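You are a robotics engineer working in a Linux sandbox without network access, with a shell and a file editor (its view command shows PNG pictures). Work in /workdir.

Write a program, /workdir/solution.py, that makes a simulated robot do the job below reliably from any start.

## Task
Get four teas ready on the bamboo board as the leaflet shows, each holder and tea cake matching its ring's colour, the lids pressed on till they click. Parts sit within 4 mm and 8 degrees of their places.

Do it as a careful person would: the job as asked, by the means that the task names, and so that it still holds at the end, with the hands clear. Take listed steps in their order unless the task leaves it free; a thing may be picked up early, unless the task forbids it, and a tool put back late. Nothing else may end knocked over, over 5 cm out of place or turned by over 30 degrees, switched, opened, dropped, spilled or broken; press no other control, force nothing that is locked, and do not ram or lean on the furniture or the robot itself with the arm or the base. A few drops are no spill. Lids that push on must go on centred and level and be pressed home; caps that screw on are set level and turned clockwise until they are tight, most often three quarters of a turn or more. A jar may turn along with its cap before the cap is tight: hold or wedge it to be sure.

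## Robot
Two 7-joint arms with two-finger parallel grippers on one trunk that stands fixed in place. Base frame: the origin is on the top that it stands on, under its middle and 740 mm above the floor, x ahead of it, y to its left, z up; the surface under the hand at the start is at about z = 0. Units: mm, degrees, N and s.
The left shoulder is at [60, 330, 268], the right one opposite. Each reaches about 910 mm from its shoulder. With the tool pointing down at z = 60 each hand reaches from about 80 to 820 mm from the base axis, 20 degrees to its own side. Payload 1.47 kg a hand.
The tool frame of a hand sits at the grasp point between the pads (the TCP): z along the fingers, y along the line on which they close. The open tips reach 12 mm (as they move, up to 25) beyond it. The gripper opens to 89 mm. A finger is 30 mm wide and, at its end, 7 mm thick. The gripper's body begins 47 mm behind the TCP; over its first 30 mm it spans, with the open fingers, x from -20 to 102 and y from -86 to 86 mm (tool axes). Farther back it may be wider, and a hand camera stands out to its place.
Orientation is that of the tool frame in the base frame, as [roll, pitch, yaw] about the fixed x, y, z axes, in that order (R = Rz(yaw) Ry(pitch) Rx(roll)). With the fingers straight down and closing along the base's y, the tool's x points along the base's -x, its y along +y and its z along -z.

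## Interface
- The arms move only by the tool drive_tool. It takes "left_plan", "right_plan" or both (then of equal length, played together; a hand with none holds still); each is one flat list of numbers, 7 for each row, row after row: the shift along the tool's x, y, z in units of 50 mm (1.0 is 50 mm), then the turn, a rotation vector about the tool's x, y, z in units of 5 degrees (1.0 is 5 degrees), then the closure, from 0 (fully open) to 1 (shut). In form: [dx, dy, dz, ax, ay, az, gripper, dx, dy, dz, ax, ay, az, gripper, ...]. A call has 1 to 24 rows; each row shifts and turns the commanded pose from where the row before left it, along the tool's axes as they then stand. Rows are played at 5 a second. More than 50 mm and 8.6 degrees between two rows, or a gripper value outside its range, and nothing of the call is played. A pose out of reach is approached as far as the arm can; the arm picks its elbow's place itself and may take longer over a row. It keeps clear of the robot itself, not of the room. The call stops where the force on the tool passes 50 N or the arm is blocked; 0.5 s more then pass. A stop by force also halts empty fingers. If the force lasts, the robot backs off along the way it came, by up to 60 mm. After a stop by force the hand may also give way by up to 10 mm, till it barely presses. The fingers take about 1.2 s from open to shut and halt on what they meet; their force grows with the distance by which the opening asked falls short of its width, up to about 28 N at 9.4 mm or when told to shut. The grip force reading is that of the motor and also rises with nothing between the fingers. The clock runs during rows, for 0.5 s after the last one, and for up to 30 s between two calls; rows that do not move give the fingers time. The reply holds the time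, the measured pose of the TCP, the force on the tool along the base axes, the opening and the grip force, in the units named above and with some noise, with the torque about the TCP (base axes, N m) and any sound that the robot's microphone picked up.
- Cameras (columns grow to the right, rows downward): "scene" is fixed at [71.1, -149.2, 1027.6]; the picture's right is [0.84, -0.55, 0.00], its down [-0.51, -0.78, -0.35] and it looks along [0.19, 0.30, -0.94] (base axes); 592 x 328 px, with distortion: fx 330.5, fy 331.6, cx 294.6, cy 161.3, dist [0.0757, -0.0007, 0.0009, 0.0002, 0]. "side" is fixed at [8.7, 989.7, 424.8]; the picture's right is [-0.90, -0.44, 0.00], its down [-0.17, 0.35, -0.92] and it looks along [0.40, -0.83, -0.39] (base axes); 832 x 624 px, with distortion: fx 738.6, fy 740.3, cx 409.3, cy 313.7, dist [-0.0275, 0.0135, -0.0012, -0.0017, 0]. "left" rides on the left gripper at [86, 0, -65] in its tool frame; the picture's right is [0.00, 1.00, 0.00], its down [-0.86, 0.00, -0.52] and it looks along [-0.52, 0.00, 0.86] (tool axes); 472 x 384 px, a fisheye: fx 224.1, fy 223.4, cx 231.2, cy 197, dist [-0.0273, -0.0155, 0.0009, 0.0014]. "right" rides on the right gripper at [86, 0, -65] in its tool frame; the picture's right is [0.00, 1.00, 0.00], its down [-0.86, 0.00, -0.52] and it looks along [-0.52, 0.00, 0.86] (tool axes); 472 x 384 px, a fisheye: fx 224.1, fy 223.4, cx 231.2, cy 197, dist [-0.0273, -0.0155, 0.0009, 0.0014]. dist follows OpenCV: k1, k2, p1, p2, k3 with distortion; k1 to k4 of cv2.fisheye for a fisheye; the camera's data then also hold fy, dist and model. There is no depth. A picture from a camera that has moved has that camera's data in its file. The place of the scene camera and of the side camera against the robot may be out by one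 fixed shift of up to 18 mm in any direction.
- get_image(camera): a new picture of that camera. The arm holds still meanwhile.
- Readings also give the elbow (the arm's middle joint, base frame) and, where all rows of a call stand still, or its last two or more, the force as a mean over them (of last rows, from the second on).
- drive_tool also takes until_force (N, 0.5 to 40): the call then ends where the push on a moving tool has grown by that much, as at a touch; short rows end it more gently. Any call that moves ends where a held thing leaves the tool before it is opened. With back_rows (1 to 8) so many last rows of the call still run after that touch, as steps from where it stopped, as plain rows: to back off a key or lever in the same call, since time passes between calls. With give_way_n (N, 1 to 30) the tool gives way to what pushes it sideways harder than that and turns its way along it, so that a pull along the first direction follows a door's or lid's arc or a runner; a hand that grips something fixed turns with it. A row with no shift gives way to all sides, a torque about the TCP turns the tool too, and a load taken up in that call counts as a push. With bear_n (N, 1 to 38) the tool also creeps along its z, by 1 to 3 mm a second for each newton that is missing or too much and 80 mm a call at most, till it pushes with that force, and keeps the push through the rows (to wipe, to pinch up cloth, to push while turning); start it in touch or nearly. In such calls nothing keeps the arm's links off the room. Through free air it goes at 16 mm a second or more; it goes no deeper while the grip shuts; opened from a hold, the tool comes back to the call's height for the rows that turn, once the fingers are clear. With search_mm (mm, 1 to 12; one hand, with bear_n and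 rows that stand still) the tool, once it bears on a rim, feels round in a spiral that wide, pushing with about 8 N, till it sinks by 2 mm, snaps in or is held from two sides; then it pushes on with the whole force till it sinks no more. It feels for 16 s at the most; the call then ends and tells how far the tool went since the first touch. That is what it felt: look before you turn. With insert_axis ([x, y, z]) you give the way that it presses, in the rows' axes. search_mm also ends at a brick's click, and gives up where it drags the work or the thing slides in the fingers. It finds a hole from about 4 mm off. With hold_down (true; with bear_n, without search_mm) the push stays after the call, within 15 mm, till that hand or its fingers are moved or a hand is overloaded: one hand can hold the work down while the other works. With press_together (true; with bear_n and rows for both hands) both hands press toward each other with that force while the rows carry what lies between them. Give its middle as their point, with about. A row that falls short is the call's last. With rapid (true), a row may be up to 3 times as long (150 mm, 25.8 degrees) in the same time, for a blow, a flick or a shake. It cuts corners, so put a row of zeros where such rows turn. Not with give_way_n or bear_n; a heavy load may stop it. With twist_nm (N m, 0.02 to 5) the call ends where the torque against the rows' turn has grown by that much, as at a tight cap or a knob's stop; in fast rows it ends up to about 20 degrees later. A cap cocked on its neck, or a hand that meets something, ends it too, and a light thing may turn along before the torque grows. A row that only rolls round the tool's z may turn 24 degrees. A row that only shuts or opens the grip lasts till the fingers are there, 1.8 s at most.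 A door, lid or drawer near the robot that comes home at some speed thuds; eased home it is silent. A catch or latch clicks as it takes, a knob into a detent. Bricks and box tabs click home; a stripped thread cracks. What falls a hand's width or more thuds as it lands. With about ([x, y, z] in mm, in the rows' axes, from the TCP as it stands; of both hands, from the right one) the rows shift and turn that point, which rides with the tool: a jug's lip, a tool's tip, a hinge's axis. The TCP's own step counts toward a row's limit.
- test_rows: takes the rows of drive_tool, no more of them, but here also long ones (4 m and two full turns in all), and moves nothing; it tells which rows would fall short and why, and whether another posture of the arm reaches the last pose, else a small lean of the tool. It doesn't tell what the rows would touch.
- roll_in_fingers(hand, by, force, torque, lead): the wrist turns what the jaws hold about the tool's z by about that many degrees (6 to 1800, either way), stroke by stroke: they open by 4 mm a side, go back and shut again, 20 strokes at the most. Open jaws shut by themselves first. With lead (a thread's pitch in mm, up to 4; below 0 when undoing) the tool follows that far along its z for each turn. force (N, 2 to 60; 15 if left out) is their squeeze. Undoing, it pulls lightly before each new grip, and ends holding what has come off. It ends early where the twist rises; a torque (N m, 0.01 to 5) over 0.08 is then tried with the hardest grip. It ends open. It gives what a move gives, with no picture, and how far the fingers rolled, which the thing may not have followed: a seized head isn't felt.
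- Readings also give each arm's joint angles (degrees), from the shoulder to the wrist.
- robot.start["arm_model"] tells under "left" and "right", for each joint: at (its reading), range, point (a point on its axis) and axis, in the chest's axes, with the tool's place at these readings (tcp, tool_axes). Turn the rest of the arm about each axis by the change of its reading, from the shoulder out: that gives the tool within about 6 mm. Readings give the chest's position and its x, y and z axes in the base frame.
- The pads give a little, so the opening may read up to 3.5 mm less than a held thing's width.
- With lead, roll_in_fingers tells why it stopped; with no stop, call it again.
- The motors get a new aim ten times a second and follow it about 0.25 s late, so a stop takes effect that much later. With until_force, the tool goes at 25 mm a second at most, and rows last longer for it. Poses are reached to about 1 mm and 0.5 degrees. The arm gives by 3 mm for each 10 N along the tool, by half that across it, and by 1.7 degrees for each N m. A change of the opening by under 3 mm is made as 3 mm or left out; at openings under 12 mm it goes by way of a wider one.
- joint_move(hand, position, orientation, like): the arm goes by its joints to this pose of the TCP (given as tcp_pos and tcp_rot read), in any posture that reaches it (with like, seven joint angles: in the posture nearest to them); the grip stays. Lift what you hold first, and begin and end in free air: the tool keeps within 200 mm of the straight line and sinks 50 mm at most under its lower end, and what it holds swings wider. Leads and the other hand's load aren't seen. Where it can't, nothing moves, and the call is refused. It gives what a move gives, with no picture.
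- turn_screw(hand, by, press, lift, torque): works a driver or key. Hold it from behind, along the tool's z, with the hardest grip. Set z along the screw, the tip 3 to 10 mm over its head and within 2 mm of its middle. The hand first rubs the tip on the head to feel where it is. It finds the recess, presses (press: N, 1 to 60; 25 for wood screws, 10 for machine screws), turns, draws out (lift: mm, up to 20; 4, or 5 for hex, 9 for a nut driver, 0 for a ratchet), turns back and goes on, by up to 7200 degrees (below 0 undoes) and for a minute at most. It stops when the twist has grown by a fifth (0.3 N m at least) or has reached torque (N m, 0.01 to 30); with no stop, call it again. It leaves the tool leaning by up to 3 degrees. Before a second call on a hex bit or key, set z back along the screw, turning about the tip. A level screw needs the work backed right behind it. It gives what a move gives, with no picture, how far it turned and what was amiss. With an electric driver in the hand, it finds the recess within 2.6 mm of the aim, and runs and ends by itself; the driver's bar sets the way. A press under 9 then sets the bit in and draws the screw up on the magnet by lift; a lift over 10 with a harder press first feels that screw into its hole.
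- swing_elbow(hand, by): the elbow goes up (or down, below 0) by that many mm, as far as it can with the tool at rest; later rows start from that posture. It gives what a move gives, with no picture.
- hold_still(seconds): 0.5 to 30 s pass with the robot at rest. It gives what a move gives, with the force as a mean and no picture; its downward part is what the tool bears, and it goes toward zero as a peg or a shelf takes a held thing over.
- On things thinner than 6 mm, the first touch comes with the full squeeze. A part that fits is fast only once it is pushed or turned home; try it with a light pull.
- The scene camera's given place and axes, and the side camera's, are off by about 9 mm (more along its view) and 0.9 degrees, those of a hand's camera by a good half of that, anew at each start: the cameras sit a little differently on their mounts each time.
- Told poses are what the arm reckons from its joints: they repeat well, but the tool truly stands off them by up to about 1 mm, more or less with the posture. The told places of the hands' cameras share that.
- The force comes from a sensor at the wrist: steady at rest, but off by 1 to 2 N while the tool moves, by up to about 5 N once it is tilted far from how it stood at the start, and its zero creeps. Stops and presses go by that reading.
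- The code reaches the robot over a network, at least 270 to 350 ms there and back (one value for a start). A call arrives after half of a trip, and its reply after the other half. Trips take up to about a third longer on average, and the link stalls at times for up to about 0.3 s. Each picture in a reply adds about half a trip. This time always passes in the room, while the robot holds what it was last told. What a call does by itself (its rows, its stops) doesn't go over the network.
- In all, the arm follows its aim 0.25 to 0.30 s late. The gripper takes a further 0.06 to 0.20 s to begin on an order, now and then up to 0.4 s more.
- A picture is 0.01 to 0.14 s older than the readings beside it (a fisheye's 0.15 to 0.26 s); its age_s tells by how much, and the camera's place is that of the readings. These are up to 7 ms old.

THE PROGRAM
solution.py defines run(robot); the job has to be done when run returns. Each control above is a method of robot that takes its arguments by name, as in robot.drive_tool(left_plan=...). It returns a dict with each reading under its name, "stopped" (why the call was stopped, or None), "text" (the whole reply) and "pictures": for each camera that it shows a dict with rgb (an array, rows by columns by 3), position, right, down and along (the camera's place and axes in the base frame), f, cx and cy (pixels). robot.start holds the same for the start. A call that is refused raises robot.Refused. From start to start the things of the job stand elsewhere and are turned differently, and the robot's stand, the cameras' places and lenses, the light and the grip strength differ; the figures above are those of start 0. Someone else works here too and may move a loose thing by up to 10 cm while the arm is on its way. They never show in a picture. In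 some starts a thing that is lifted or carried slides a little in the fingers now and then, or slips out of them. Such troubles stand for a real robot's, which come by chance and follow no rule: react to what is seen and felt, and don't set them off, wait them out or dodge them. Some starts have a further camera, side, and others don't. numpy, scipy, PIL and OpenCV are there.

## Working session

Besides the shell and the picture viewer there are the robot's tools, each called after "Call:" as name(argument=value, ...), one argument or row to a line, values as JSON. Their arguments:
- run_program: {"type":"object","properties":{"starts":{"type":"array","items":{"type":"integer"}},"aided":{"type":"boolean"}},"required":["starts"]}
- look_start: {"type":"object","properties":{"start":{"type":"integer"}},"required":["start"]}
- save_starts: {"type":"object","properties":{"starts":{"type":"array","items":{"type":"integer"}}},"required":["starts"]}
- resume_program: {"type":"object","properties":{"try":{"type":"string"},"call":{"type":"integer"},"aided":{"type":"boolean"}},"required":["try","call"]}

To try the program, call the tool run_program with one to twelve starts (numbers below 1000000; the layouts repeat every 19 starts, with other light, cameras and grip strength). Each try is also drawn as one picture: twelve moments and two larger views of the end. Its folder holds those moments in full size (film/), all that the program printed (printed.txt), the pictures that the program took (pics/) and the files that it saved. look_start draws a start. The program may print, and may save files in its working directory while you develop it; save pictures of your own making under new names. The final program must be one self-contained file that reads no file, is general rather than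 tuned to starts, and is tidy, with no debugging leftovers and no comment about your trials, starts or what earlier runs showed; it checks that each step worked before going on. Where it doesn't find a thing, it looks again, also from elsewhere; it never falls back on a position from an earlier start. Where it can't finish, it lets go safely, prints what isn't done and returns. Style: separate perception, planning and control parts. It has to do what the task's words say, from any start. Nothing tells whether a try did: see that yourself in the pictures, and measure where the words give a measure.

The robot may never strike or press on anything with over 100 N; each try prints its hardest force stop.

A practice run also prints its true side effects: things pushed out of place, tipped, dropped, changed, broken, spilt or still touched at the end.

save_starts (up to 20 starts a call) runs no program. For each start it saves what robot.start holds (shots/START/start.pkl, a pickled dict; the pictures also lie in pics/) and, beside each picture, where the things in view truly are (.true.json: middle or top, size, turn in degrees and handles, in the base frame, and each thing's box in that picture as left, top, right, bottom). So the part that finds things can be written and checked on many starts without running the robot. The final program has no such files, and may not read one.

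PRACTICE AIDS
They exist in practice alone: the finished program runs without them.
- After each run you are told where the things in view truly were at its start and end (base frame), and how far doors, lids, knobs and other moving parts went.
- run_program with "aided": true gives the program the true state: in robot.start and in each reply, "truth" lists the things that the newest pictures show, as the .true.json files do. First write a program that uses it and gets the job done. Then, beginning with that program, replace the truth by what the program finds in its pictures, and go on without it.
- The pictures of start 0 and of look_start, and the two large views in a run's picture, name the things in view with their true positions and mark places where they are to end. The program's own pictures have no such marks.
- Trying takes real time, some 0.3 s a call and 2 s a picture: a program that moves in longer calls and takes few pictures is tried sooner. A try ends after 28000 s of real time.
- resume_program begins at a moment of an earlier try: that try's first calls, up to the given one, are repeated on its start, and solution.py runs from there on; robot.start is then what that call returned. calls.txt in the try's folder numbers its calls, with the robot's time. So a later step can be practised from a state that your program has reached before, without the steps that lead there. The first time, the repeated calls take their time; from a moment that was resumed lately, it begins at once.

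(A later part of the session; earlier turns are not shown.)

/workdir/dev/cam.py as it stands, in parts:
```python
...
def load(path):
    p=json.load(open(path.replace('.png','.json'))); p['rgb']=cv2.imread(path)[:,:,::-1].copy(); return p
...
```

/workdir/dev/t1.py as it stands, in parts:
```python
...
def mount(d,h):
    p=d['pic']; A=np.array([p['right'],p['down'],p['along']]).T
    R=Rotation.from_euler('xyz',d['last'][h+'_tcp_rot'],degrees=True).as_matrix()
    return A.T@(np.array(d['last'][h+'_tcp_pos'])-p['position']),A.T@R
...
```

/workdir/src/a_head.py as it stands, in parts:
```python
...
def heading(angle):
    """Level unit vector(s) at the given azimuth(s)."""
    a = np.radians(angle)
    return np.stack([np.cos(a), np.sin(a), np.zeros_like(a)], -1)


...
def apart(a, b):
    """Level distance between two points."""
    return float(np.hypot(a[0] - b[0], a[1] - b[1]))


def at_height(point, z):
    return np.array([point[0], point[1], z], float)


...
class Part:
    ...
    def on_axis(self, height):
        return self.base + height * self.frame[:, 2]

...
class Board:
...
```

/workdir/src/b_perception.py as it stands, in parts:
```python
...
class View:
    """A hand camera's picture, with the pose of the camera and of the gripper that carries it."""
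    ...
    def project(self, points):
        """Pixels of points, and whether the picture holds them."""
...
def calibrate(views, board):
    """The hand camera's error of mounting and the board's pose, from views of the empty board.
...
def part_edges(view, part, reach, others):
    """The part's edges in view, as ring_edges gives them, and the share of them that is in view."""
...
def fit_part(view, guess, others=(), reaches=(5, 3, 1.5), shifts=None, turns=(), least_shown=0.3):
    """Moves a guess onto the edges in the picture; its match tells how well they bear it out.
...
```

```bash
cd /workdir && cat src/b_perception.py && cat dev/build.py && cat dev/t1.py
```

```text
# =================================================================================================
# Perception
# =================================================================================================

# Each colour stands out in one weighted sum of the logarithms of red, green and blue.
COLOUR_WEIGHTS = {'red': (1.0, -1.5, 0.5), 'green': (-1.0, 1.4, -0.4), 'blue': (-0.5, -0.5, 1.0),
                  'yellow': (-0.6, 1.6, -1.0)}
# Hue (direction of log(R/G), log(G/B)) with its spread, and the least saturation.
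COLOUR_HUE = {'red': (0, 28, 0.35), 'green': (145, 30, 0.3), 'blue': (232, 30, 0.35),
              'yellow': (84, 13, 0.55)}
DAYLIGHT_CAST = np.array([-0.05, -0.07])
LEAST_EDGE = 0.035      # least change of a feature per pixel that counts as an edge
FIELD_OF_VIEW = 60.0    # from the optical axis


class View:
    """A hand camera's picture, with the pose of the camera and of the gripper that carries it."""

    def __init__(self, picture, gap, tool_in_camera, correction):
        self.focal = np.array([picture['f'], picture['fy']])
        self.middle = np.array([picture['cx'], picture['cy']])
        self.distortion = np.array(picture['dist'])
        self.told_eye = np.array(picture['position'], float)
        self.told_axes = Rotation.from_matrix(
            np.array([picture['right'], picture['down'], picture['along']]).T).as_matrix()
        self.tcp = self.told_eye + self.told_axes @ tool_in_camera[0]
        self.tool_axes = self.told_axes @ tool_in_camera[1]
        self.boxes = gripper_boxes(gap)
        self.correct(correction)

        rgb = cv2.GaussianBlur(picture['rgb'].astype(np.float32), (0, 0), 0.7)
        logs = np.log(rgb + 6)
        self.features = {name: logs @ np.float32(w) for name, w in COLOUR_WEIGHTS.items()}
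        self.features.update(white=logs.min(2), bright=logs.max(2),
                             red_over_green=logs[..., 0] - logs[..., 1],
                             green_over_blue=logs[..., 1] - logs[..., 2])

    def correct(self, correction):
        """Applies the camera's error of mounting: a shift and a turn in its own axes."""
        self.eye = self.told_eye + self.told_axes @ correction[:3]
        self.axes = self.told_axes @ turned(correction[3:])

    def project(self, points):
        """Pixels of points, and whether the picture holds them."""
        local = (points - self.eye) @ self.axes
        off_axis = np.maximum(np.hypot(local[..., 0], local[..., 1]), 1e-9)
        angle = np.arctan2(off_axis, local[..., 2])
        bent = angle * np.polyval([*self.distortion[::-1], 1], angle ** 2)
        pixels = local[..., :2] * (bent / off_axis)[..., None] * self.focal + self.middle
        size = np.array(self.features['white'].shape[::-1])
        inside = ((pixels > 3) & (pixels < size - 4)).all(-1) & (np.degrees(angle) < FIELD_OF_VIEW)
        return pixels, inside

    def sample(self, feature, points):
        pixels = np.moveaxis(self.project(points)[0], -1, 0)[::-1]
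        return map_coordinates(self.features[feature], pixels, order=1, mode='nearest')

    def pixel_size(self, points):
        return np.linalg.norm(points - self.eye, axis=-1) / self.focal[0]

    def shows(self, points, others=()):
        """Which points are in the picture and hidden neither by the gripper nor by other parts."""
        shown = self.project(points)[1]
        start = (self.eye - self.tcp) @ self.tool_axes
        rays = (points - self.eye) @ self.tool_axes + 1e-9
        for low, high in self.boxes:
            a, b = (low - start) / rays, (high - start) / rays
            enter, leave = np.minimum(a, b).max(-1), np.maximum(a, b).min(-1)
            shown &= ~((enter < leave) & (enter < 1) & (leave > 0))
        for part in others:
            sight, length = unit(points - self.eye), np.linalg.norm(points - self.eye, axis=-1)
            nearest = sight @ (part.on_axis(part.height / 2) - self.eye)
            along = np.minimum(nearest[..., None] + np.arange(-50, 51, 2), length[..., None] - 2)
            shown &= ~part.contains(self.eye + along[..., None] * sight[..., None, :]).any(-1)
        return shown

    def colour_at(self, points):
        """The name of the colour that most of these points show."""
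        chroma = np.array([np.median(self.sample(name, points))
                           for name in ('red_over_green', 'green_over_blue')]) - DAYLIGHT_CAST
        saturation = np.linalg.norm(chroma)
        for name, (hue, spread, least) in COLOUR_HUE.items():
            if saturation > least and abs(wrap(azimuth(chroma) - hue)) < spread:
                return name
        return 'white' if saturation < 0.26 else 'wood'

    def edge_offsets(self, feature, points, normals, reach):
        """Where, within reach along each normal, the feature falls most steeply; nan if nowhere."""
        pixel = self.pixel_size(points)
        half = int(np.ceil(max(reach / np.median(pixel), 2.0) / 0.5)) + 3
        steps = 0.5 * np.arange(-half, half + 1) * pixel[:, None]
        profile = self.sample(feature, points[:, None] + steps[..., None] * normals[:, None])
        fall = -gaussian_filter1d(profile, 1.2, axis=1, order=1, mode='nearest') / 0.5
        before, here, after = fall[:, 2:-4], fall[:, 3:-3], fall[:, 4:-2]
        nearness = 1 - 0.5 * np.linspace(-1, 1, here.shape[1]) ** 2
        peaks = np.where((here >= before) & (here > after), here, 0)
        rows, best = np.arange(len(points)), (peaks * nearness).argmax(1)
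        before, here, after = before[rows, best], here[rows, best], after[rows, best]
        fraction = 0.5 * (before - after) / np.minimum(before - 2 * here + after, -1e-9)
        offsets = steps[rows, best + 3] + fraction * 0.5 * pixel
        return np.where(peaks[rows, best] > LEAST_EDGE, offsets, np.nan)


def robust_step(jacobian, offsets, scale, spread, drift):
    """Change of the unknowns that best explains the offsets, heeding few of those that misfit.

    Each unknown is drawn back to its first value, from which it has drifted, as its spread tells.
    """
    found = np.isfinite(offsets)
    jacobian, offsets = jacobian[found], offsets[found]
    stiffness = 1 / np.square(spread)
    step, weights = np.zeros(len(spread)), np.ones(len(offsets))
    for width in (4, 2, 1, 1, 1):
        weighted = jacobian.T * weights / scale ** 2
        step = np.linalg.solve(weighted @ jacobian + np.diag(stiffness),
                               weighted @ offsets - stiffness * drift)
        weights = 1 / (1 + ((offsets - jacobian @ step) / (width * scale)) ** 2) ** 2
    return step


def close_share(view, points, offsets):
    """Share of the points that have an edge right at them."""
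    return float(np.mean(np.abs(offsets) < 0.5 + 0.7 * view.pixel_size(points)))


def circle_seeds(view, feature, radius, z, centre, span, count):
    """The likeliest middles of level circles at height z across which the feature falls."""
    cell = 2.0
    ticks = np.arange(-span - radius, span + radius, cell)
    grid = at_height(centre, z) + np.stack(np.meshgrid(ticks, ticks, [0.0], indexing='ij'), -1)
    grid = grid[:, :, 0]
    flat = cv2.GaussianBlur(view.sample(feature, grid), (0, 0), 0.8)
    slope = np.stack(np.gradient(flat), -1)
    slope *= (view.shows(grid) / np.sqrt((slope ** 2).sum(-1) + 0.05 ** 2))[..., None]
    ticks = cell * np.arange(-int(radius / cell) - 3, int(radius / cell) + 4)
    spokes = np.stack(np.meshgrid(ticks, ticks, indexing='ij'), -1)
    band = np.exp(-0.5 * ((np.linalg.norm(spokes, axis=-1) - radius) / 1.5) ** 2)
    kernel = -unit(spokes) * (band / band.sum())[..., None]
    score = sum(cv2.filter2D(slope[..., i].astype(float), -1, kernel[..., i],
                             borderType=cv2.BORDER_CONSTANT) for i in range(2))
    peaks = (score == maximum_filter(score, 7)) & (score > 0.15)
    order = np.argsort(-score[peaks])[:count]
    return list(grid[peaks][order])


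# ---- the board, and the hand cameras' mounting --------------------------------------------------

def ring_edges(view, board, reach, others=()):
    """Points on the rings' edges, their normals across the line of sight, and the offsets seen."""
    spokes = heading(np.arange(0, 360, 6.0))
    found = [(np.zeros((0, 3)), np.zeros((0, 3)), np.zeros(0))]
    for colour in RING_AT:
        for radius, outward in zip(RING_RADII, (-1, 1)):
            points = board.ring(colour) + radius * spokes
            normals = unit(np.cross(points - view.eye, np.cross(spokes, UP))) * outward
            normals *= np.sign((normals * spokes).sum(1) * outward)[:, None]
            shown = view.shows(points, others) & view.shows(points + 2 * normals, others)
            if shown.any():
                points, normals = points[shown], normals[shown]
                found.append((points, normals, view.edge_offsets(colour, points, normals, reach)))
    return [np.concatenate(column) for column in zip(*found)]


def board_jacobian(board, points, normals):
    swing = np.radians(np.cross(UP, points - board.centre))
    return np.column_stack([normals[:, :2], (normals * swing).sum(1)])


def fit_board(view, board, others=(), reaches=(4, 2, 1.2), least=0.5):
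    """The board's pose near a guess, or None if the picture does not bear it out."""
    for reach in reaches:
        points, normals, offsets = ring_edges(view, board, reach, others)
        if len(points) < 50:
            return None
        step = robust_step(board_jacobian(board, points, normals), offsets, reach / 4,
                           (10, 10, 5), 0)
        board = Board(board.centre + [step[0], step[1], 0], board.turn + step[2])
    points, _, offsets = ring_edges(view, board, 1.2, others)
    return board if close_share(view, points, offsets) >= least else None


def find_board(view, others=(), least=0.5):
    """Searches the whole picture for rings that lie as those of the board do."""
    seeds = [(colour, seed) for colour in RING_AT
             for seed in circle_seeds(view, colour, RING_RADII[1], BOARD_Z, view.tcp, 400, 3)]
    guesses = []
    for first, a in seeds:
        for second, b in seeds:
            link = np.subtract(RING_AT[second], RING_AT[first])
            if first < second and abs(apart(a, b) - np.linalg.norm(link)) < 9:
                board = Board(np.zeros(3), wrap(azimuth(b - a) - azimuth(link)))
                board.centre = (a + b - board.ring(first) - board.ring(second)) / 2
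                rings = {colour for colour, seed in seeds if apart(seed, board.ring(colour)) < 12}
                guesses.append((len(rings), board))
    for _, guess in sorted(guesses, key=lambda entry: -entry[0])[:5]:
        board = fit_board(view, guess, others, (6, 4, 2, 1.2), least)
        if board:
            return board
    return None


def calibrate(views, board):
    """The hand camera's error of mounting and the board's pose, from views of the empty board.

    Gives None for both if the views do not agree.
    """
    correction = np.zeros(6)
    boards = [fit_board(view, board, reaches=(14, 10, 6, 4, 3), least=0) for view in views]
    if None in boards:
        return None, None
    for reach in (4, 3, 2, 1.5, 1.2, 1.2):
        rows, misfits = [], []
        for view, own in zip(views, boards):
            points, normals, offsets = ring_edges(view, own, reach)
            on_board = board.centre + (points - own.centre) @ turned((board.turn - own.turn) * UP).T
            swing = np.radians(np.cross(points - view.eye, normals))
            rows.append(np.hstack([-normals @ view.told_axes, -swing @ view.told_axes,
                                   board_jacobian(board, on_board, normals)]))
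            misfits.append(offsets - (normals * (on_board - points)).sum(1))
        step = robust_step(np.vstack(rows), np.concatenate(misfits), reach / 3,
                           (3, 3, 3, 0.15, 0.15, 0.15, 50, 50, 50), np.r_[correction, 0, 0, 0])
        correction = correction + step[:6]
        board = Board(board.centre + [step[6], step[7], 0], board.turn + step[8])
        boards = [board] * len(views)
        for view in views:
            view.correct(correction)
    for view in views:
        points, _, offsets = ring_edges(view, board, 1.2)
        if close_share(view, points, offsets) < 0.6:
            return None, None
    return correction, board


# ---- the parts ----------------------------------------------------------------------------------

def outline(part, eye):
    """Points of a part's outline as seen from the eye, with outward normals across the sight."""
    local_eye = (eye - part.base) @ part.frame
    distance, facing = max(np.hypot(*local_eye[:2]), 1e-6), azimuth(local_eye)
    profile = PROFILE[part.kind]
    points, tangents = [], []
    spokes = heading(np.arange(0, 360, 5.0))
    for z, radius in profile:
        points.append(radius * spokes + z * UP)
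        tangents.append(np.cross(UP, spokes))
    for (z0, r0), (z1, r1) in zip(profile, profile[1:]):
        grazing = (r0 + (r1 - r0) / (z1 - z0) * (local_eye[2] - z0)) / distance
        if abs(grazing) < 1 and z1 - z0 > 3:
            for spoke in heading(facing + np.degrees(np.arccos(grazing)) * np.array([-1, 1])):
                low, high = r0 * spoke + z0 * UP, r1 * spoke + z1 * UP
                points.append(np.linspace(low, high, int((z1 - z0) / 2.5) + 2)[1:-1])
                tangents.append(np.tile(high - low, (len(points[-1]), 1)))
    points = part.to_world(np.vstack(points))
    sight = unit(points - eye)
    normals = unit(np.cross(sight, np.vstack(tangents) @ part.frame.T))
    normals *= np.sign((normals * (points - part.on_axis(part.height / 2))).sum(1))[:, None]
    past = (points + 0.25 * normals)[:, None] + np.arange(-90, 90, 1.0)[:, None] * sight[:, None]
    free = ~part.contains(past).any(1)
    return points[free], normals[free]


def part_edges(view, part, reach, others):
    """The part's edges in view, as ring_edges gives them, and the share of them that is in view."""
    points, normals = outline(part, view.eye)
    above = points[:, 2] > (BOARD_Z + 6 if part.kind == 'holder' and part.base[2] > 6 else -5)
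    contours = [(part.colour, points[above], normals[above])]
    if part.kind == 'holder':
        spokes = heading(np.arange(0, 360, 6.0))
        points = part.to_world(HOLDER_BORE * spokes + part.height * UP)
        normals = unit(np.cross(points - view.eye, np.cross(UP, spokes) @ part.frame.T))
        normals *= -np.sign((normals * (spokes @ part.frame.T)).sum(1))[:, None]
        contours.append(('bright', points, normals))
    found = [(np.zeros((0, 3)), np.zeros((0, 3)), np.zeros(0))]
    for feature, points, normals in contours:
        shown = view.shows(points + normals, others) & view.shows(points - normals, others)
        if shown.any():
            points, normals = points[shown], normals[shown]
            found.append((points, normals, view.edge_offsets(feature, points, normals, reach)))
    points, normals, offsets = [np.concatenate(column) for column in zip(*found)]
    return points, normals, offsets, len(points) / sum(len(c[1]) for c in contours)


def fit_part(view, guess, others=(), reaches=(5, 3, 1.5), shifts=None, turns=(), least_shown=0.3):
    """Moves a guess onto the edges in the picture; its match tells how well they bear it out.

    shifts and turns list the ways in which it may move, each a vector as long as is likely.
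    """
    shifts = np.array([(10, 0, 0), (0, 10, 0)] if shifts is None else shifts, float)
    turns = np.array(turns, float).reshape(-1, 3)
    part, drift = replace(guess, match=0.0), np.zeros(len(shifts) + len(turns))
    for reach in reaches:
        points, normals, offsets, shown = part_edges(view, part, reach, others)
        if shown < least_shown:
            return part
        pivot = part.on_axis(0.8 * part.height)
        swing = np.radians(np.cross(points - pivot, normals))
        step = robust_step(np.hstack([normals @ shifts.T, swing @ turns.T]), offsets,
                           max(reach / 4, 0.4), np.ones(len(drift)), drift)
        drift += step
        rotation = turned(step[len(shifts):] @ turns)
        part.base = pivot + rotation @ (part.base - pivot) + step[:len(shifts)] @ shifts
        part.frame = rotation @ part.frame
    points, normals, offsets, shown = part_edges(view, part, 1.5, others)
    if shown >= least_shown and view.colour_at(points - 2.0 * normals) == part.colour:
        part.match = close_share(view, points, offsets)
    return part
import sys,glob
s=''.join(open(f).read() for f in sorted(glob.glob('/workdir/src/*.py')))
open('/workdir/dev/core.py','w').write(s)
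for extra in sys.argv[1:]: s+='\n\n'+open(f'/workdir/dev/{extra}.py').read()
open('/workdir/solution.py','w').write(s)
import sys,pickle,glob,time; sys.path.insert(0,'/workdir/dev')
from core import *
np.set_printoptions(precision=2,suppress=True,linewidth=200)
def mount(d,h):
    p=d['pic']; A=np.array([p['right'],p['down'],p['along']]).T
    R=Rotation.from_euler('xyz',d['last'][h+'_tcp_rot'],degrees=True).as_matrix()
    return A.T@(np.array(d['last'][h+'_tcp_pos'])-p['position']),A.T@R
if __name__=='__main__':
  for n in 'holder_hover holder_at holder_held holder_over cup_hover cup_at cup_held cup_over cake_hover cake_at cake_over'.split():
    d=pickle.load(open(f'runs/006_start2/{n}.pkl','rb')); m=mount(d,'right'); print(n,m[1].T@-m[0],end='; ')
  print()
  for h in ('right','left'):
    D=[pickle.load(open(f,'rb')) for f in sorted(glob.glob(f'runs/005_start2/cal_{h}_*.pkl'))]
    V=[View(d['pic'],89,m,np.zeros(6)) for d in D]
    t=time.time(); B=[find_board(v,least=.3) for v in V]; print(B,time.time()-t)
    t=time.time(); print(calibrate(V,B[0]),time.time()-t)
```

```bash
cd /workdir && cat dev/base.py dev/cam.py dev/mont.py; ls dev runs runs/*; nproc; free -g
```

```text
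import numpy as np, cv2, pickle
from scipy.spatial.transform import Rotation as Rot
SH={'left':np.array([60,330.]),'right':np.array([60,-330.])}
def rpy(r): return Rot.from_euler('xyz', r, degrees=True).as_matrix()
def wrap(a): return (a+180)%360-180
def tool(phi,lean=0.0):
    """camera side at azimuth phi; lean>0: fingers point away from the camera side (camera goes down); """
    return Rot.from_euler('z', phi-180, degrees=True).as_matrix() @ Rot.from_euler('y', -lean, degrees=True).as_matrix() @ np.diag([-1.,1.,-1.])
def az(h,p): return np.degrees(np.arctan2(p[1]-SH[h][1],p[0]-SH[h][0]))
class Bot:
    def __init__(s, robot):
        s.r=robot; s.last=robot.start; s.grip={'left':0.,'right':0.}; s.cmd={}; s.st={}
        for h in SH: s.sync(h)
    def pose(s,h):
        return np.array(s.last[h+'_tcp_pos'],float), rpy(s.last[h+'_tcp_rot'])
    def sync(s,h):
        p,R=s.pose(h); s.cmd[h]=(p,R)
        phi=np.degrees(np.arctan2(R[1,1],R[0,1]))+90
        j7=s.last[h+'_joint angles'][6]*(1 if h=='left' else -1)
        a=az(h,p); phi=a+j7+wrap(phi-a-j7)
        lean=np.degrees(np.arcsin(-R[2,0]))
        s.st[h]=(p,phi,lean)
    def plan(s,h,way,step=45.,turn=8.,st=None):
        p0,f0,l0=st or s.st[h]; R0=s.cmd[h][1] if st is None else tool(f0,l0)
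        out=[]; pc=p0
        for p1,f1,l1 in way:
            p1=np.array(p1,float); a=az(h,p1); f1=a+wrap(f1-a)
            n=max(1,int(np.ceil(max(np.linalg.norm(p1-p0)/step,np.hypot(f1-f0,l1-l0)/turn))))
            for i in range(1,n+1):
                t=i/n; p=p0+(p1-p0)*t; R=tool(f0+(f1-f0)*t,l0+(l1-l0)*t)
                out.append(list(R0.T@(p-pc)/50)+list(np.degrees(Rot.from_matrix(R0.T@R).as_rotvec())/5)+[s.grip[h]])
                pc,R0=p,R
            p0,f0,l0=p1,f1,l1
        return out,(p0,f0,l0)
    def test(s,h,way):
        rows,_=s.plan(h,way,step=300,turn=45)
        return s.r.test_rows(**{h+'_plan':[float(x) for r in rows for x in r]})['text']
    def play(s,h,rows,**kw):
        for i in range(0,len(rows),24):
            s.last=s.r.drive_tool(**{h+'_plan':[float(x) for r in rows[i:i+24] for x in r]},**kw)
            if s.last['stopped']: print('STOP',s.last['stopped']); s.sync(h); return False
        return True
    def show(s,h,tag=''):
        L=s.last
        extra={k:v for k,v in L.items() if not k.startswith(('left_','right_','chest','truth','pictures','text','time','stopped')) and 'allow a turn' not in k}
        print(tag,h,L[h+'_tcp_pos'],L[h+'_tcp_rot'],'F',L[h+'_contact_force'],'M',L[h+'_moment'],'gap',L[h+'_finger_gap'],L[h+'_finger_force'],'J',[round(j) for j in L[h+'_joint angles']],'t',L['time'],extra or '')
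    def move(s,h,p,phi=None,lean=None,step=45.,**kw):
        phi=s.st[h][1] if phi is None else phi; lean=s.st[h][2] if lean is None else lean
        rows,st=s.plan(h,[(p,phi,lean)],step)
        if s.play(h,rows,**kw): s.st[h]=st; s.cmd[h]=(st[0],tool(st[1],st[2]))
        s.show(h,'to %s'%np.round(p,1))
    def jaw(s,h,gap):
        s.grip[h]=float(np.clip(1-gap/89.,0,1)); s.play(h,[[0]*6+[s.grip[h]]]*2); s.show(h,'jaw %.1f'%gap)
    def pic(s,c,name=None):
        r=s.r.get_image(camera=c)
        p=r['pictures'][c]
        if name: pickle.dump(dict(pic=p,last={k:v for k,v in s.last.items() if k!='pictures'},truth=r.get('truth')),open(name+'.pkl','wb'))
        return p
    def settle(s,h):
        s.play(h,[[0]*6+[s.grip[h]]]*2)
    def fine(s,h,p,phi=None,lean=None,step=45.):
        phi=s.st[h][1] if phi is None else phi; lean=s.st[h][2] if lean is None else lean
        p=np.array(p,float)
        rows,st=s.plan(h,[(p,phi,lean)],step)
        s.play(h,rows+[[0]*6+[s.grip[h]]]*2); s.st[h]=st; s.cmd[h]=(st[0],tool(st[1],st[2]))
        for i in range(3):
            e=p-s.pose(h)[0]
            if np.abs(e).max()<.6: break
            s.play(h,[list(s.cmd[h][1].T@e*.7/50)+[0,0,0,s.grip[h]]]+[[0]*6+[s.grip[h]]]*2)
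        s.show(h,'fine(%d) %s'%(i,np.round(p,1)))
    def truth(s,*names):
        r=s.r.get_image(camera='side')
        for t in r['truth'] if isinstance(r['truth'],list) else r['truth']['things']:
            if np.hypot(t['centre'][0]-347,t['centre'][1]+16)<40: print('   T',t['name'],t['centre'],t['yaw'],t['tilt'],t['foot_top_z'])
import numpy as np, cv2, json
def load(path):
    p=json.load(open(path.replace('.png','.json'))); p['rgb']=cv2.imread(path)[:,:,::-1].copy(); return p
class Cam:
    def __init__(s,p):
        s.rgb=p['rgb']; s.c=np.array(p['position'],float)
        M=np.array([p['right'],p['down'],p['along']],float)
        u,_,vt=np.linalg.svd(M); s.R=u@vt
        s.fx=p['f']; s.fy=p.get('fy',p['f']); s.cx=p['cx']; s.cy=p['cy']; s.d=np.array(p.get('dist',[0]*5),float); s.fish=p.get('model')=='fisheye'
    def project(s,P):
        q=(np.asarray(P,float)-s.c)@s.R.T
        if s.fish:
            r=np.hypot(q[...,0],q[...,1]); t=np.arctan2(r,q[...,2]); t2=t*t; k=s.d
            td=t*(1+t2*(k[0]+t2*(k[1]+t2*(k[2]+t2*k[3]))))
            sc=td/np.maximum(r,1e-9); x=q[...,0]*sc; y=q[...,1]*sc
        else:
            a=q[...,0]/q[...,2]; b=q[...,1]/q[...,2]; r2=a*a+b*b; k=s.d
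            f=1+r2*(k[0]+r2*(k[1]+r2*k[4]))
            x=a*f+2*k[2]*a*b+k[3]*(r2+2*a*a); y=b*f+k[2]*(r2+2*b*b)+2*k[3]*a*b
        return np.stack([x*s.fx+s.cx,y*s.fy+s.cy],-1)
    def ray(s,uv):
        uv=np.asarray(uv,float); x=(uv[...,0]-s.cx)/s.fx; y=(uv[...,1]-s.cy)/s.fy; k=s.d
        if s.fish:
            td=np.hypot(x,y); t=td.copy()
            for _ in range(10):
                t2=t*t; t=td/(1+t2*(k[0]+t2*(k[1]+t2*(k[2]+t2*k[3]))))
            sc=np.sin(t)/np.maximum(td,1e-9); q=np.stack([x*sc,y*sc,np.cos(t)],-1)
        else:
            a,b=x.copy(),y.copy()
            for _ in range(10):
                r2=a*a+b*b; f=1+r2*(k[0]+r2*(k[1]+r2*k[4]))
                a,b=(x-2*k[2]*a*b-k[3]*(r2+2*a*a))/f,(y-k[2]*(r2+2*b*b)-2*k[3]*a*b)/f
            q=np.stack([a,b,np.ones_like(a)],-1); q/=np.linalg.norm(q,axis=-1,keepdims=True)
        return q@s.R
    def onz(s,uv,z):
        d=s.ray(uv); return s.c+d*((z-s.c[2])/d[...,2])[...,None]
def ortho(c,x0,y0,z,half,res=4,gain=1.0):
    """top view centred on x0,y0; up = +x, left = +y"""
    n=int(2*half*res); a=(np.arange(n)-(n-1)/2)/res
    X,Y=np.meshgrid(x0-a,y0-a,indexing='ij')
    uv=c.project(np.stack([X,Y,np.full_like(X,z)],-1)).astype(np.float32)
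    im=cv2.remap(c.rgb,uv[...,0],uv[...,1],cv2.INTER_CUBIC)
    return np.clip(im*gain,0,255).astype(np.uint8)
def grid(im,res,step=10):
    n=im.shape[0]; im=im.copy(); m=n//2
    for k in range(-int(n/2/res/step),int(n/2/res/step)+1):
        p=int(m+k*step*res)
        for q in range(-int(n/2/res/step),int(n/2/res/step)+1):
            cv2.circle(im,(p,int(m+q*step*res)),1,(255,255,255) if k and q else (255,0,255),-1)
    return im
import cv2,sys,numpy as np
# mont.py out cols scale rot files...
out,cols,sc,rot=sys.argv[1],int(sys.argv[2]),float(sys.argv[3]),int(sys.argv[4])
ims=[]
for f in sys.argv[5:]:
    crop=None
    if '@' in f: f,c=f.split('@'); crop=list(map(int,c.split(',')))
    im=cv2.imread(f)
    if crop: im=im[crop[1]:crop[3],crop[0]:crop[2]]
    if rot: im=cv2.rotate(im,cv2.ROTATE_180)
    im=cv2.resize(im,None,fx=sc,fy=sc,interpolation=cv2.INTER_CUBIC)
    cv2.putText(im,f.split('/')[-1][:-4],(3,14),0,.5,(0,255,255),1)
    ims.append(im)
H=max(i.shape[0] for i in ims); W=max(i.shape[1] for i in ims)
ims=[cv2.copyMakeBorder(i,0,H-i.shape[0],0,W-i.shape[1],0) for i in ims]
while len(ims)%cols: ims.append(ims[0]*0)
cv2.imwrite(out,np.vstack([np.hstack(ims[i:i+cols]) for i in range(0,len(ims),cols)]))
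dev:
base.py
build.py
cal0.py
cam.py
col.py
core.py
e1.py
mont.py
t1.py

runs:
002_start2
003_start2
004_start2
005_start2
006_start2
007_start2
008_start2
009_start2
010_start2

runs/002_start2:
calls.txt
film
film.png
l0.pkl
pics
printed.txt
solution.py

runs/003_start2:
calls.txt
film
film.png
pics
printed.txt
solution.py

runs/004_start2:
calls.txt
film
film.png
pics
printed.txt
s62.pkl
s70.pkl
solution.py

runs/005_start2:
cal_left_0.pkl
cal_left_1.pkl
cal_left_2.pkl
cal_left_3.pkl
cal_right_0.pkl
cal_right_1.pkl
cal_right_2.pkl
cal_right_3.pkl
cal_right_4.pkl
calls.txt
film
film.png
pics
printed.txt
solution.py

runs/006_start2:
cake_at.pkl
cake_held.pkl
cake_hover.pkl
cake_in.pkl
cake_over.pkl
calls.txt
cup_at.pkl
cup_done.pkl
cup_held.pkl
cup_hover.pkl
cup_in.pkl
cup_over.pkl
film
film.png
holder_at.pkl
holder_done.pkl
holder_held.pkl
holder_hover.pkl
holder_in.pkl
holder_over.pkl
pics
printed.txt
solution.py

runs/007_start2:
cake_done.pkl
cake_rel.pkl
calls.txt
film
film.png
lid_at.pkl
lid_done.pkl
lid_held.pkl
lid_hover.pkl
lid_in.pkl
lid_over.pkl
lid_touch.pkl
pics
printed.txt
solution.py

runs/008_start2:
cake_done.pkl
cake_rel.pkl
calls.txt
film
film.png
lid_at.pkl
lid_done.pkl
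lid_held.pkl
lid_hover.pkl
lid_in.pkl
lid_over.pkl
lid_touch.pkl
pics
printed.txt
solution.py

runs/009_start2:
calls.txt
film
film.png
pics
printed.txt
solution.py

runs/010_start2:
calls.txt
film
film.png
pics
printed.txt
solution.py
2
               total        used        free      shared  buff/cache   available
Mem:               3           0           3           0           0           3
Swap:              0           0           0
```

View /workdir/start0/pics/000_scene.png

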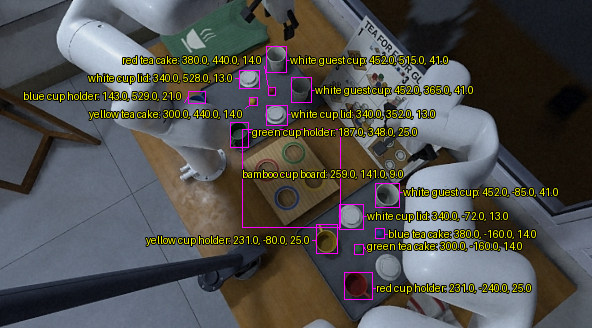

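View /workdir/start0/pics/000_side.png

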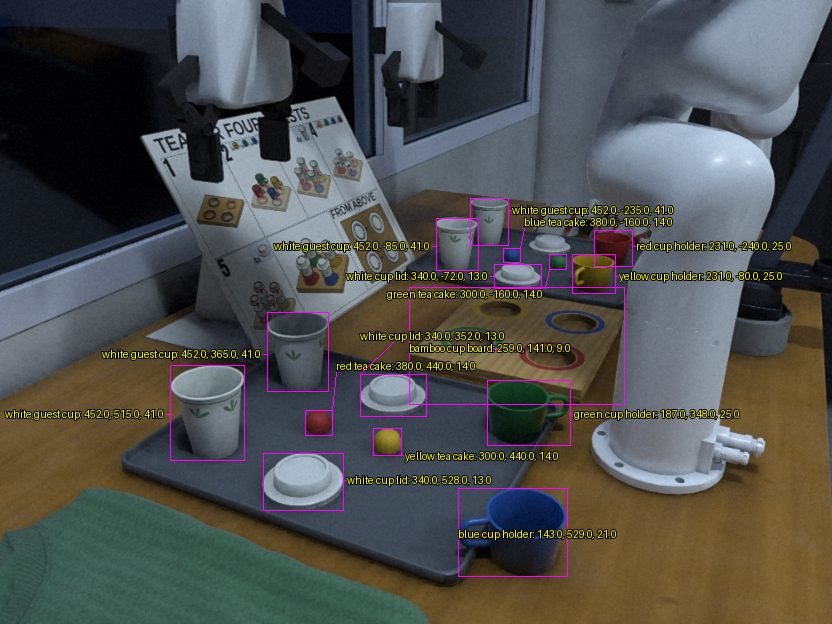

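```bash
cd /workdir && python3 dev/mont.py /tmp/m.png 3 1 0 $(ls runs/006_start2/pics/*right*.png | head -12) && ls runs/006_start2/pics runs/008_start2/pics runs/003_start2/pics | grep png | tr '\n' ' '; cat summ2.py
```

```text
000_left.png 000_right.png 000_scene.png 000_side.png 005_right.png 007_right.png 009_right.png 012_right.png 014_right.png 016_right.png 019_right.png 021_right.png 025_right.png 028_right.png 032_right.png 036_right.png 039_right.png 041_side.png 044_right.png 045_side.png 049_right.png 050_side.png 000_left.png 000_right.png 000_scene.png 000_side.png 004_right.png 007_right.png 017_right.png 020_right.png 022_right.png 026_right.png 027_side.png 035_right.png 037_right.png 046_right.png 052_right.png 056_right.png 060_right.png 061_side.png 071_right.png 073_right.png 081_right.png 084_right.png 087_right.png 088_side.png 092_side.png 095_side.png 096_right.png 101_side.png 103_right.png 107_right.png 114_right.png 120_right.png 122_right.png 125_right.png 126_side.png 149_side.png 150_right.png 155_right.png 156_side.png import json,glob,pickle,numpy as np
for s in range(19):
    th={}
    for f in glob.glob(f'shots/{s}/pics/*.true.json'):
        d=json.load(open(f))
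        for t in d['things']:
            th[(t['name'],tuple(t['centre']))]=t
    out=[]
    for k in sorted(th):
        if 'holder' in k[0] or 'board' in k[0]: out.append(f"{k[0][:3]} {int(k[1][0])},{int(k[1][1])},{int(k[1][2])}@{int(th[k]['yaw'])}")
    c=[k[1][:2] for k in th if k[0]=='yellow tea cake']
    print(s,len(th),' | '.join(out), 'ycake',c)
```

View /tmp/m.png

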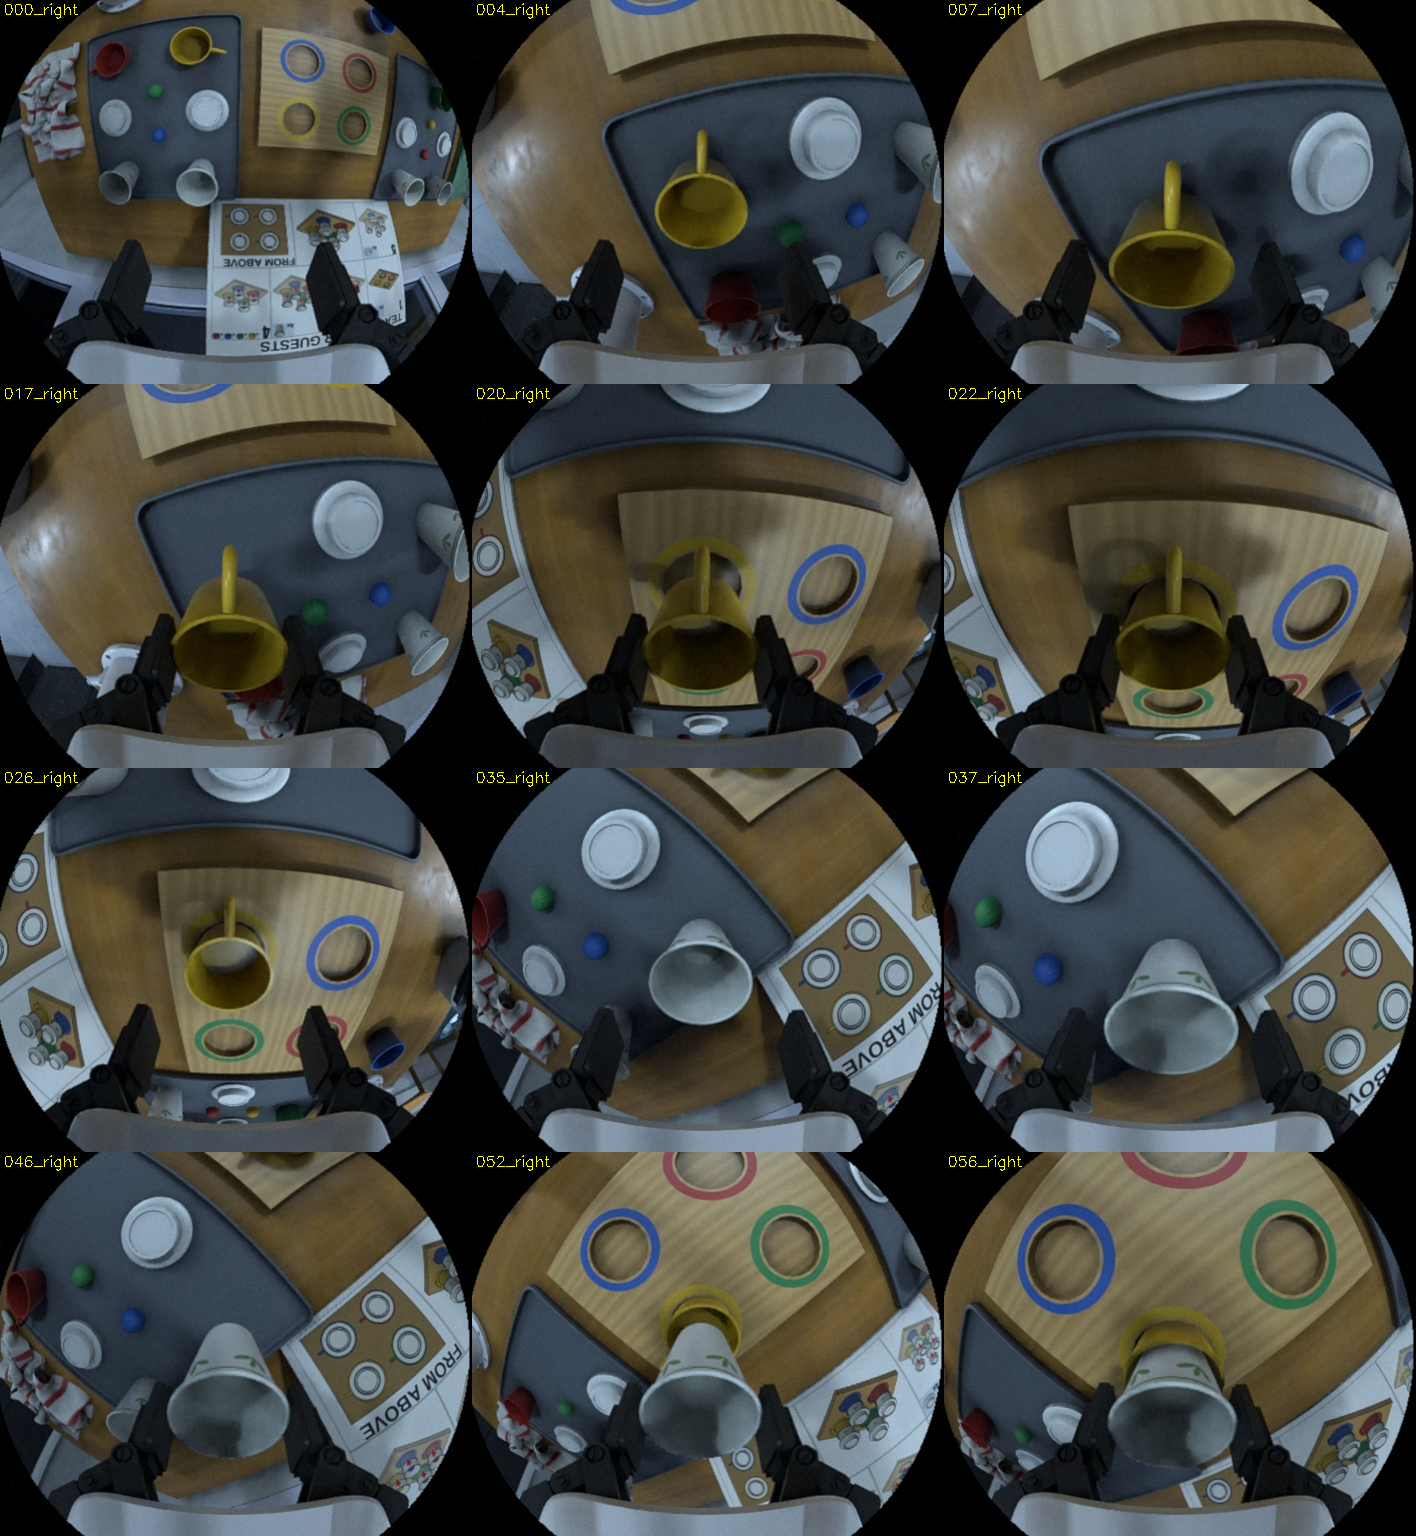

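```bash
cd /workdir && python3 summ2.py; python3 -c "
import pickle
d=pickle.load(open('runs/006_start2/cup_at.pkl','rb'))
print(d['truth'] if not isinstance(d['truth'],list) else d['truth'][:3]); print(d['last'].keys()); print({k:v for k,v in d['pic'].items() if k!='rgb'})
"
```

```text
0 16 bam 259,141,9@-89 | blu 143,529,21@36 | gre 187,348,25@-149 | red 231,-240,25@-75 | yel 231,-80,25@75 ycake [(300.0, 440.0)]
1 16 bam 272,39,9@-94 | blu 196,397,25@121 | gre 231,260,25@-75 | red 231,-340,25@-75 | yel 231,-180,25@75 ycake [(300.0, 340.0)]
2 16 bam 295,40,9@-90 | blu 107,144,21@136 | gre 224,365,25@97 | red 231,-340,25@-75 | yel 231,-180,25@75 ycake [(300.0, 340.0)]
3 16 bam 295,-10,9@-90 | blu 212,363,25@119 | gre 231,210,25@-75 | red 231,-390,25@-75 | yel 231,-230,25@75 ycake [(300.0, 290.0)]
4 16 bam 295,90,9@-90 | blu 224,492,25@116 | gre 231,310,25@-75 | red 231,-290,25@-75 | yel 231,-130,25@75 ycake [(300.0, 390.0)]
5 16 bam 292,39,9@-87 | blu 231,420,25@75 | gre 36,177,21@-118 | red 231,-340,25@-75 | yel 231,-180,25@75 ycake [(300.0, 340.0)]
6 16 bam 278,49,9@-90 | blu 218,429,25@30 | gre 206,251,25@107 | red 231,-340,25@-75 | yel 231,-180,25@75 ycake [(300.0, 340.0)]
7 16 bam 289,46,9@-93 | blu 231,420,25@75 | gre 102,207,21@-7 | red 231,-340,25@-75 | yel 231,-180,25@75 ycake [(300.0, 340.0)]
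8 16 bam 295,90,9@-90 | blu 198,434,25@122 | gre 224,311,25@-75 | red 220,-289,25@-75 | yel 221,-130,25@75 ycake [(294.0, 390.0)]
9 16 bam 284,36,9@-90 | blu 173,367,25@120 | gre 172,240,25@-114 | red 226,-341,25@-74 | yel 222,-182,25@76 ycake [(278.0, 340.0)]
10 16 bam 282,48,9@-89 | blu 215,404,25@57 | gre 216,288,25@28 | red 223,-332,25@-75 | yel 224,-173,25@75 ycake [(296.0, 347.0)]
11 16 bam 295,90,9@-90 | blu 212,483,25@0 | gre 192,293,25@-137 | red 224,-286,25@-75 | yel 222,-127,25@75 ycake [(287.0, 394.0)]
12 16 bam 295,40,9@-90 | blu 198,380,25@78 | gre 77,131,21@-83 | red 230,-332,25@-74 | yel 229,-173,25@76 ycake [(292.0, 348.0)]
13 16 bam 280,37,9@-92 | blu 191,417,25@8 | gre 215,273,25@-101 | red 227,-340,25@-74 | yel 224,-181,25@76 ycake [(282.0, 341.0)]
14 16 bam 295,40,9@-90 | blu 231,412,25@75 | gre 236,220,25@-5 | red 229,-347,25@-75 | yel 230,-188,25@75 ycake [(299.0, 332.0)]
15 16 bam 295,40,9@-90 | blu 229,290,25@-1 | gre 124,159,21@170 | red 231,-340,25@-75 | yel 231,-180,25@75 ycake [(300.0, 340.0)]
16 16 bam 265,35,9@-89 | blu 203,364,25@10 | gre 195,246,25@148 | red 227,-345,25@-74 | yel 225,-186,25@76 ycake [(285.0, 336.0)]
17 16 bam 270,-18,9@-92 | blu 195,339,25@93 | gre 195,208,25@142 | red 231,-390,25@-75 | yel 231,-230,25@75 ycake [(300.0, 290.0)]
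18 16 bam 291,140,9@-92 | blu 226,553,25@145 | gre 191,374,25@-138 | red 231,-240,25@-75 | yel 231,-80,25@75 ycake [(300.0, 440.0)]
[{'name': 'bamboo cup board', 'centre': [295.0, 40.0, 9.0], 'size': [250.0, 210.0, 18.0], 'yaw': -90.0, 'tilt': 0, 'foot_top_z': [0.0, 18.0]}, {'name': 'blue cup holder', 'centre': [107.0, 144.0, 21.0], 'size': [86.0, 62.0, 42.0], 'yaw': 136.0, 'tilt': 0, 'foot_top_z': [0.0, 42.0]}, {'name': 'white guest cup', 'centre': [452.0, 415.0, 41.0], 'size': [68.0, 68.0, 74.0], 'yaw': -130.0, 'tilt': 0, 'foot_top_z': [4.0, 78.0]}]
dict_keys(['stopped', 'text', 'time', 'left_tcp_pos', 'left_tcp_rot', 'left_contact_force', 'left_mean force', 'left_moment', 'left_finger_gap', 'left_finger_force', 'left_joint angles', 'left_elbow', 'right_tcp_pos', 'right_tcp_rot', 'right_contact_force', 'right_mean force', 'right_moment', 'right_finger_gap', 'right_finger_force', 'right_joint angles', 'right_elbow', "right joints allow a turn about the tool's z of", 'chest position', 'chest axes', 'truth'])
{'position': array([ 390.9, -124.2,  146.4]), 'right': array([0.7058, 0.7084, 0.0019]), 'down': array([ 0.6058, -0.6049,  0.5168]), 'along': array([ 0.3673, -0.3635, -0.8561]), 'f': 224.1, 'cx': 231.2, 'cy': 197.0, 'fy': 223.4, 'dist': array([-0.0273, -0.0155,  0.0009,  0.0014]), 'model': 'fisheye', 'age_s': 0.215}
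```

```bash
cd /workdir && python3 dev/build.py && cat > dev/t2.py <<'EOF'
from t1 import *
def truth_parts(tr):
    out=[]
    for t in tr:
        n=t['name']; c=np.array(t['centre'],float)
        kind='holder' if 'holder' in n else 'cake' if 'cake' in n else 'lid' if 'lid' in n else 'cup' if 'guest cup' in n else None
        if not kind: continue
        if kind=='holder': c=c-10*heading(t['yaw'])
        p=Part(kind,n.split()[0],at_height(c,t['foot_top_z'][0]),turn=t['yaw'],match=1.0); p.true_tilt=t['tilt']; out.append(p)
    return out
def load(f): return pickle.load(open(f,'rb'))
def draw(view,rgb,parts,scale=3,gain=1.5,others=None):
    im=cv2.resize(np.clip(rgb[:,:,::-1]*gain,0,255).astype(np.uint8),None,fx=scale,fy=scale,interpolation=cv2.INTER_CUBIC)
    for p in parts:
        pts,n,off,sh=part_edges(view,p,1.5,[q for q in (others or parts) if q is not p])
        for (u,v),o in zip((view.project(pts)[0]+.5)*scale-.5,off):
            cv2.circle(im,(int(round(u)),int(round(v))),1,(255,0,255) if np.isfinite(o) else (0,0,255),-1)
    return im
m=mount(load('runs/006_start2/cup_at.pkl'),'right')
D=[load(f) for f in sorted(glob.glob(f'runs/005_start2/cal_right_*.pkl'))]
V=[View(d['pic'],89,m,np.zeros(6)) for d in D]
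corr,board=calibrate(V,Board(np.array([295,40,18.]),-90))
if __name__=='__main__':
  print(corr,board)
  ims=[]
  for f in ['006_start2/holder_hover','006_start2/holder_at','006_start2/cup_hover','006_start2/cup_at','006_start2/cake_hover','006_start2/cake_at','008_start2/lid_hover','008_start2/lid_at']:
    d=load(f'runs/{f}.pkl'); v=View(d['pic'],d['last']['right_finger_gap'],m,corr); P=truth_parts(d['truth'])
    print(f,v.tcp)
    for p in P:
        if apart(p.base,v.tcp)<200:
            q=fit_part(v,p,[o for o in P if o is not p]); print('   ',p,p.base,q.base-p.base,round(q.match,2))
    p=min(P,key=lambda p:apart(p.base,v.tcp)); u=(v.project(p.on_axis(p.height/2))[0]*4).astype(int)
    im=draw(v,d['pic']['rgb'],[p],4); ims.append(im[max(u[1]-270,0):,max(u[0]-270,0):][:540,:540])
  ims=[cv2.copyMakeBorder(i,0,540-i.shape[0],0,540-i.shape[1],0) for i in ims]
  cv2.imwrite('/tmp/m.png',np.vstack([np.hstack(ims[:4]),np.hstack(ims[4:])]))
EOF
python3 dev/t2.py
```

```text
[ 1.42  0.73 -3.03 -0.   -0.03 -0.03] Board(centre=array([295.03,  39.4 ,  18.  ]), turn=np.float64(-90.66147238382918))
006_start2/holder_hover [ 227.51 -191.87  100.16]
    blue cake [ 380. -260.    4.] [-0.41 -3.23  0.  ] 1.0
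    green cake [ 300. -260.    4.] [-1.16 -2.99  0.  ] 1.0
    yellow holder [ 228.41 -189.66    4.  ] [-0.79 -3.02  0.  ] 0.71
    red holder [ 228.41 -330.34    4.  ] [-1.89 -0.41  0.  ] 0.58
    white lid [ 340. -172.    4.] [-0.76 -1.29  0.  ] 0.78
006_start2/holder_at [ 227.72 -191.61   48.3 ]
    blue cake [ 380. -260.    4.] [ 0.39 -4.62  0.  ] 1.0
    green cake [ 300. -260.    4.] [0. 0. 0.] 0.0
    yellow holder [ 228.41 -189.66    4.  ] [-1.17 -3.22  0.  ] 0.59
    red holder [ 228.41 -330.34    4.  ] [-3.12 -3.27  0.  ] 0.6
    white lid [ 340. -172.    4.] [ 0.92 -2.93  0.  ] 0.66
006_start2/cup_hover [ 451.7  -185.81  124.92]
    blue cake [ 380. -260.    4.] [-1.88 -0.35  0.  ] 1.0
    green cake [ 300. -260.    4.] [-2.38  0.56  0.  ] 1.0
    yellow holder [347.17 -16.     8.  ] [0. 0. 0.] 0.0
    white cup [ 452. -185.    4.] [ 0.27 -1.52  0.  ] 0.93
    white cup [ 452. -335.    4.] [-2.69 -3.07  0.  ] 0.82
    white lid [ 340. -172.    4.] [-1.11  0.05  0.  ] 0.65
006_start2/cup_at [ 452.   -185.39   82.  ]
    blue cake [ 380. -260.    4.] [-1.8  -0.27  0.  ] 1.0
    green cake [ 300. -260.    4.] [-2.55  0.72  0.  ] 1.0
    yellow holder [347.17 -16.     8.  ] [0. 0. 0.] 0.0
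    white cup [ 452. -185.    4.] [ 0.48 -1.83  0.  ] 0.87
    white cup [ 452. -335.    4.] [0. 0. 0.] 0.0
    white lid [ 340. -172.    4.] [-1.31  0.1   0.  ] 0.6
006_start2/cake_hover [ 380.19 -260.32   69.82]
    blue cake [ 380. -260.    4.] [-0.5  -1.13  0.  ] 1.0
    green cake [ 300. -260.    4.] [-1.12  0.21  0.  ] 1.0
    red holder [ 228.41 -330.34    4.  ] [-3.27  0.78  0.  ] 0.57
    white cup [ 452. -335.    4.] [ 0.41 -4.23  0.  ] 0.94
    white lid [ 340. -172.    4.] [0.78 0.26 0.  ] 0.58
006_start2/cake_at [ 380.09 -260.29   33.39]
    blue cake [ 380. -260.    4.] [ 0.38 -1.21  0.  ] 0.95
    green cake [ 300. -260.    4.] [-1.21  0.07  0.  ] 0.99
    red holder [ 228.41 -330.34    4.  ] [0. 0. 0.] 0.0
    white cup [ 452. -335.    4.] [ 1.23 -4.19  0.  ] 0.73
    white lid [ 340. -172.    4.] [0.39 1.09 0.  ] 0.59
008_start2/lid_hover [ 339.75 -171.45   79.8 ]
    blue cake [343. -20.  18.] [0. 0. 0.] 0.0
    green cake [ 300. -260.    4.] [-2.69 -1.36  0.  ] 0.98
    yellow holder [347. -16.   8.] [0. 0. 0.] 0.0
    white cup [347. -15.  12.] [0. 0. 0.] 0.0
    red holder [ 228.41 -330.34    4.  ] [0. 0. 0.] 0.0
    white cup [ 452. -335.    4.] [0. 0. 0.] 0.0
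    white lid [ 340. -172.    4.] [-0.71 -0.67  0.  ] 0.78
008_start2/lid_at [ 339.09 -171.37   33.82]
    green cake [ 300. -260.    4.] [-3.18 -3.26  0.  ] 1.0
    yellow holder [347. -16.   8.] [0. 0. 0.] 0.0
    white cup [347. -15.  12.] [0. 0. 0.] 0.0
    red holder [ 228.41 -330.34    4.  ] [0. 0. 0.] 0.0
    white cup [ 452. -335.    4.] [0. 0. 0.] 0.0
    white lid [ 341. -172.    4.] [-0.54 -1.97  0.  ] 0.47
    white lid [ 340. -348.    4.] [-4.79 -7.88  0.  ] 0.88
```

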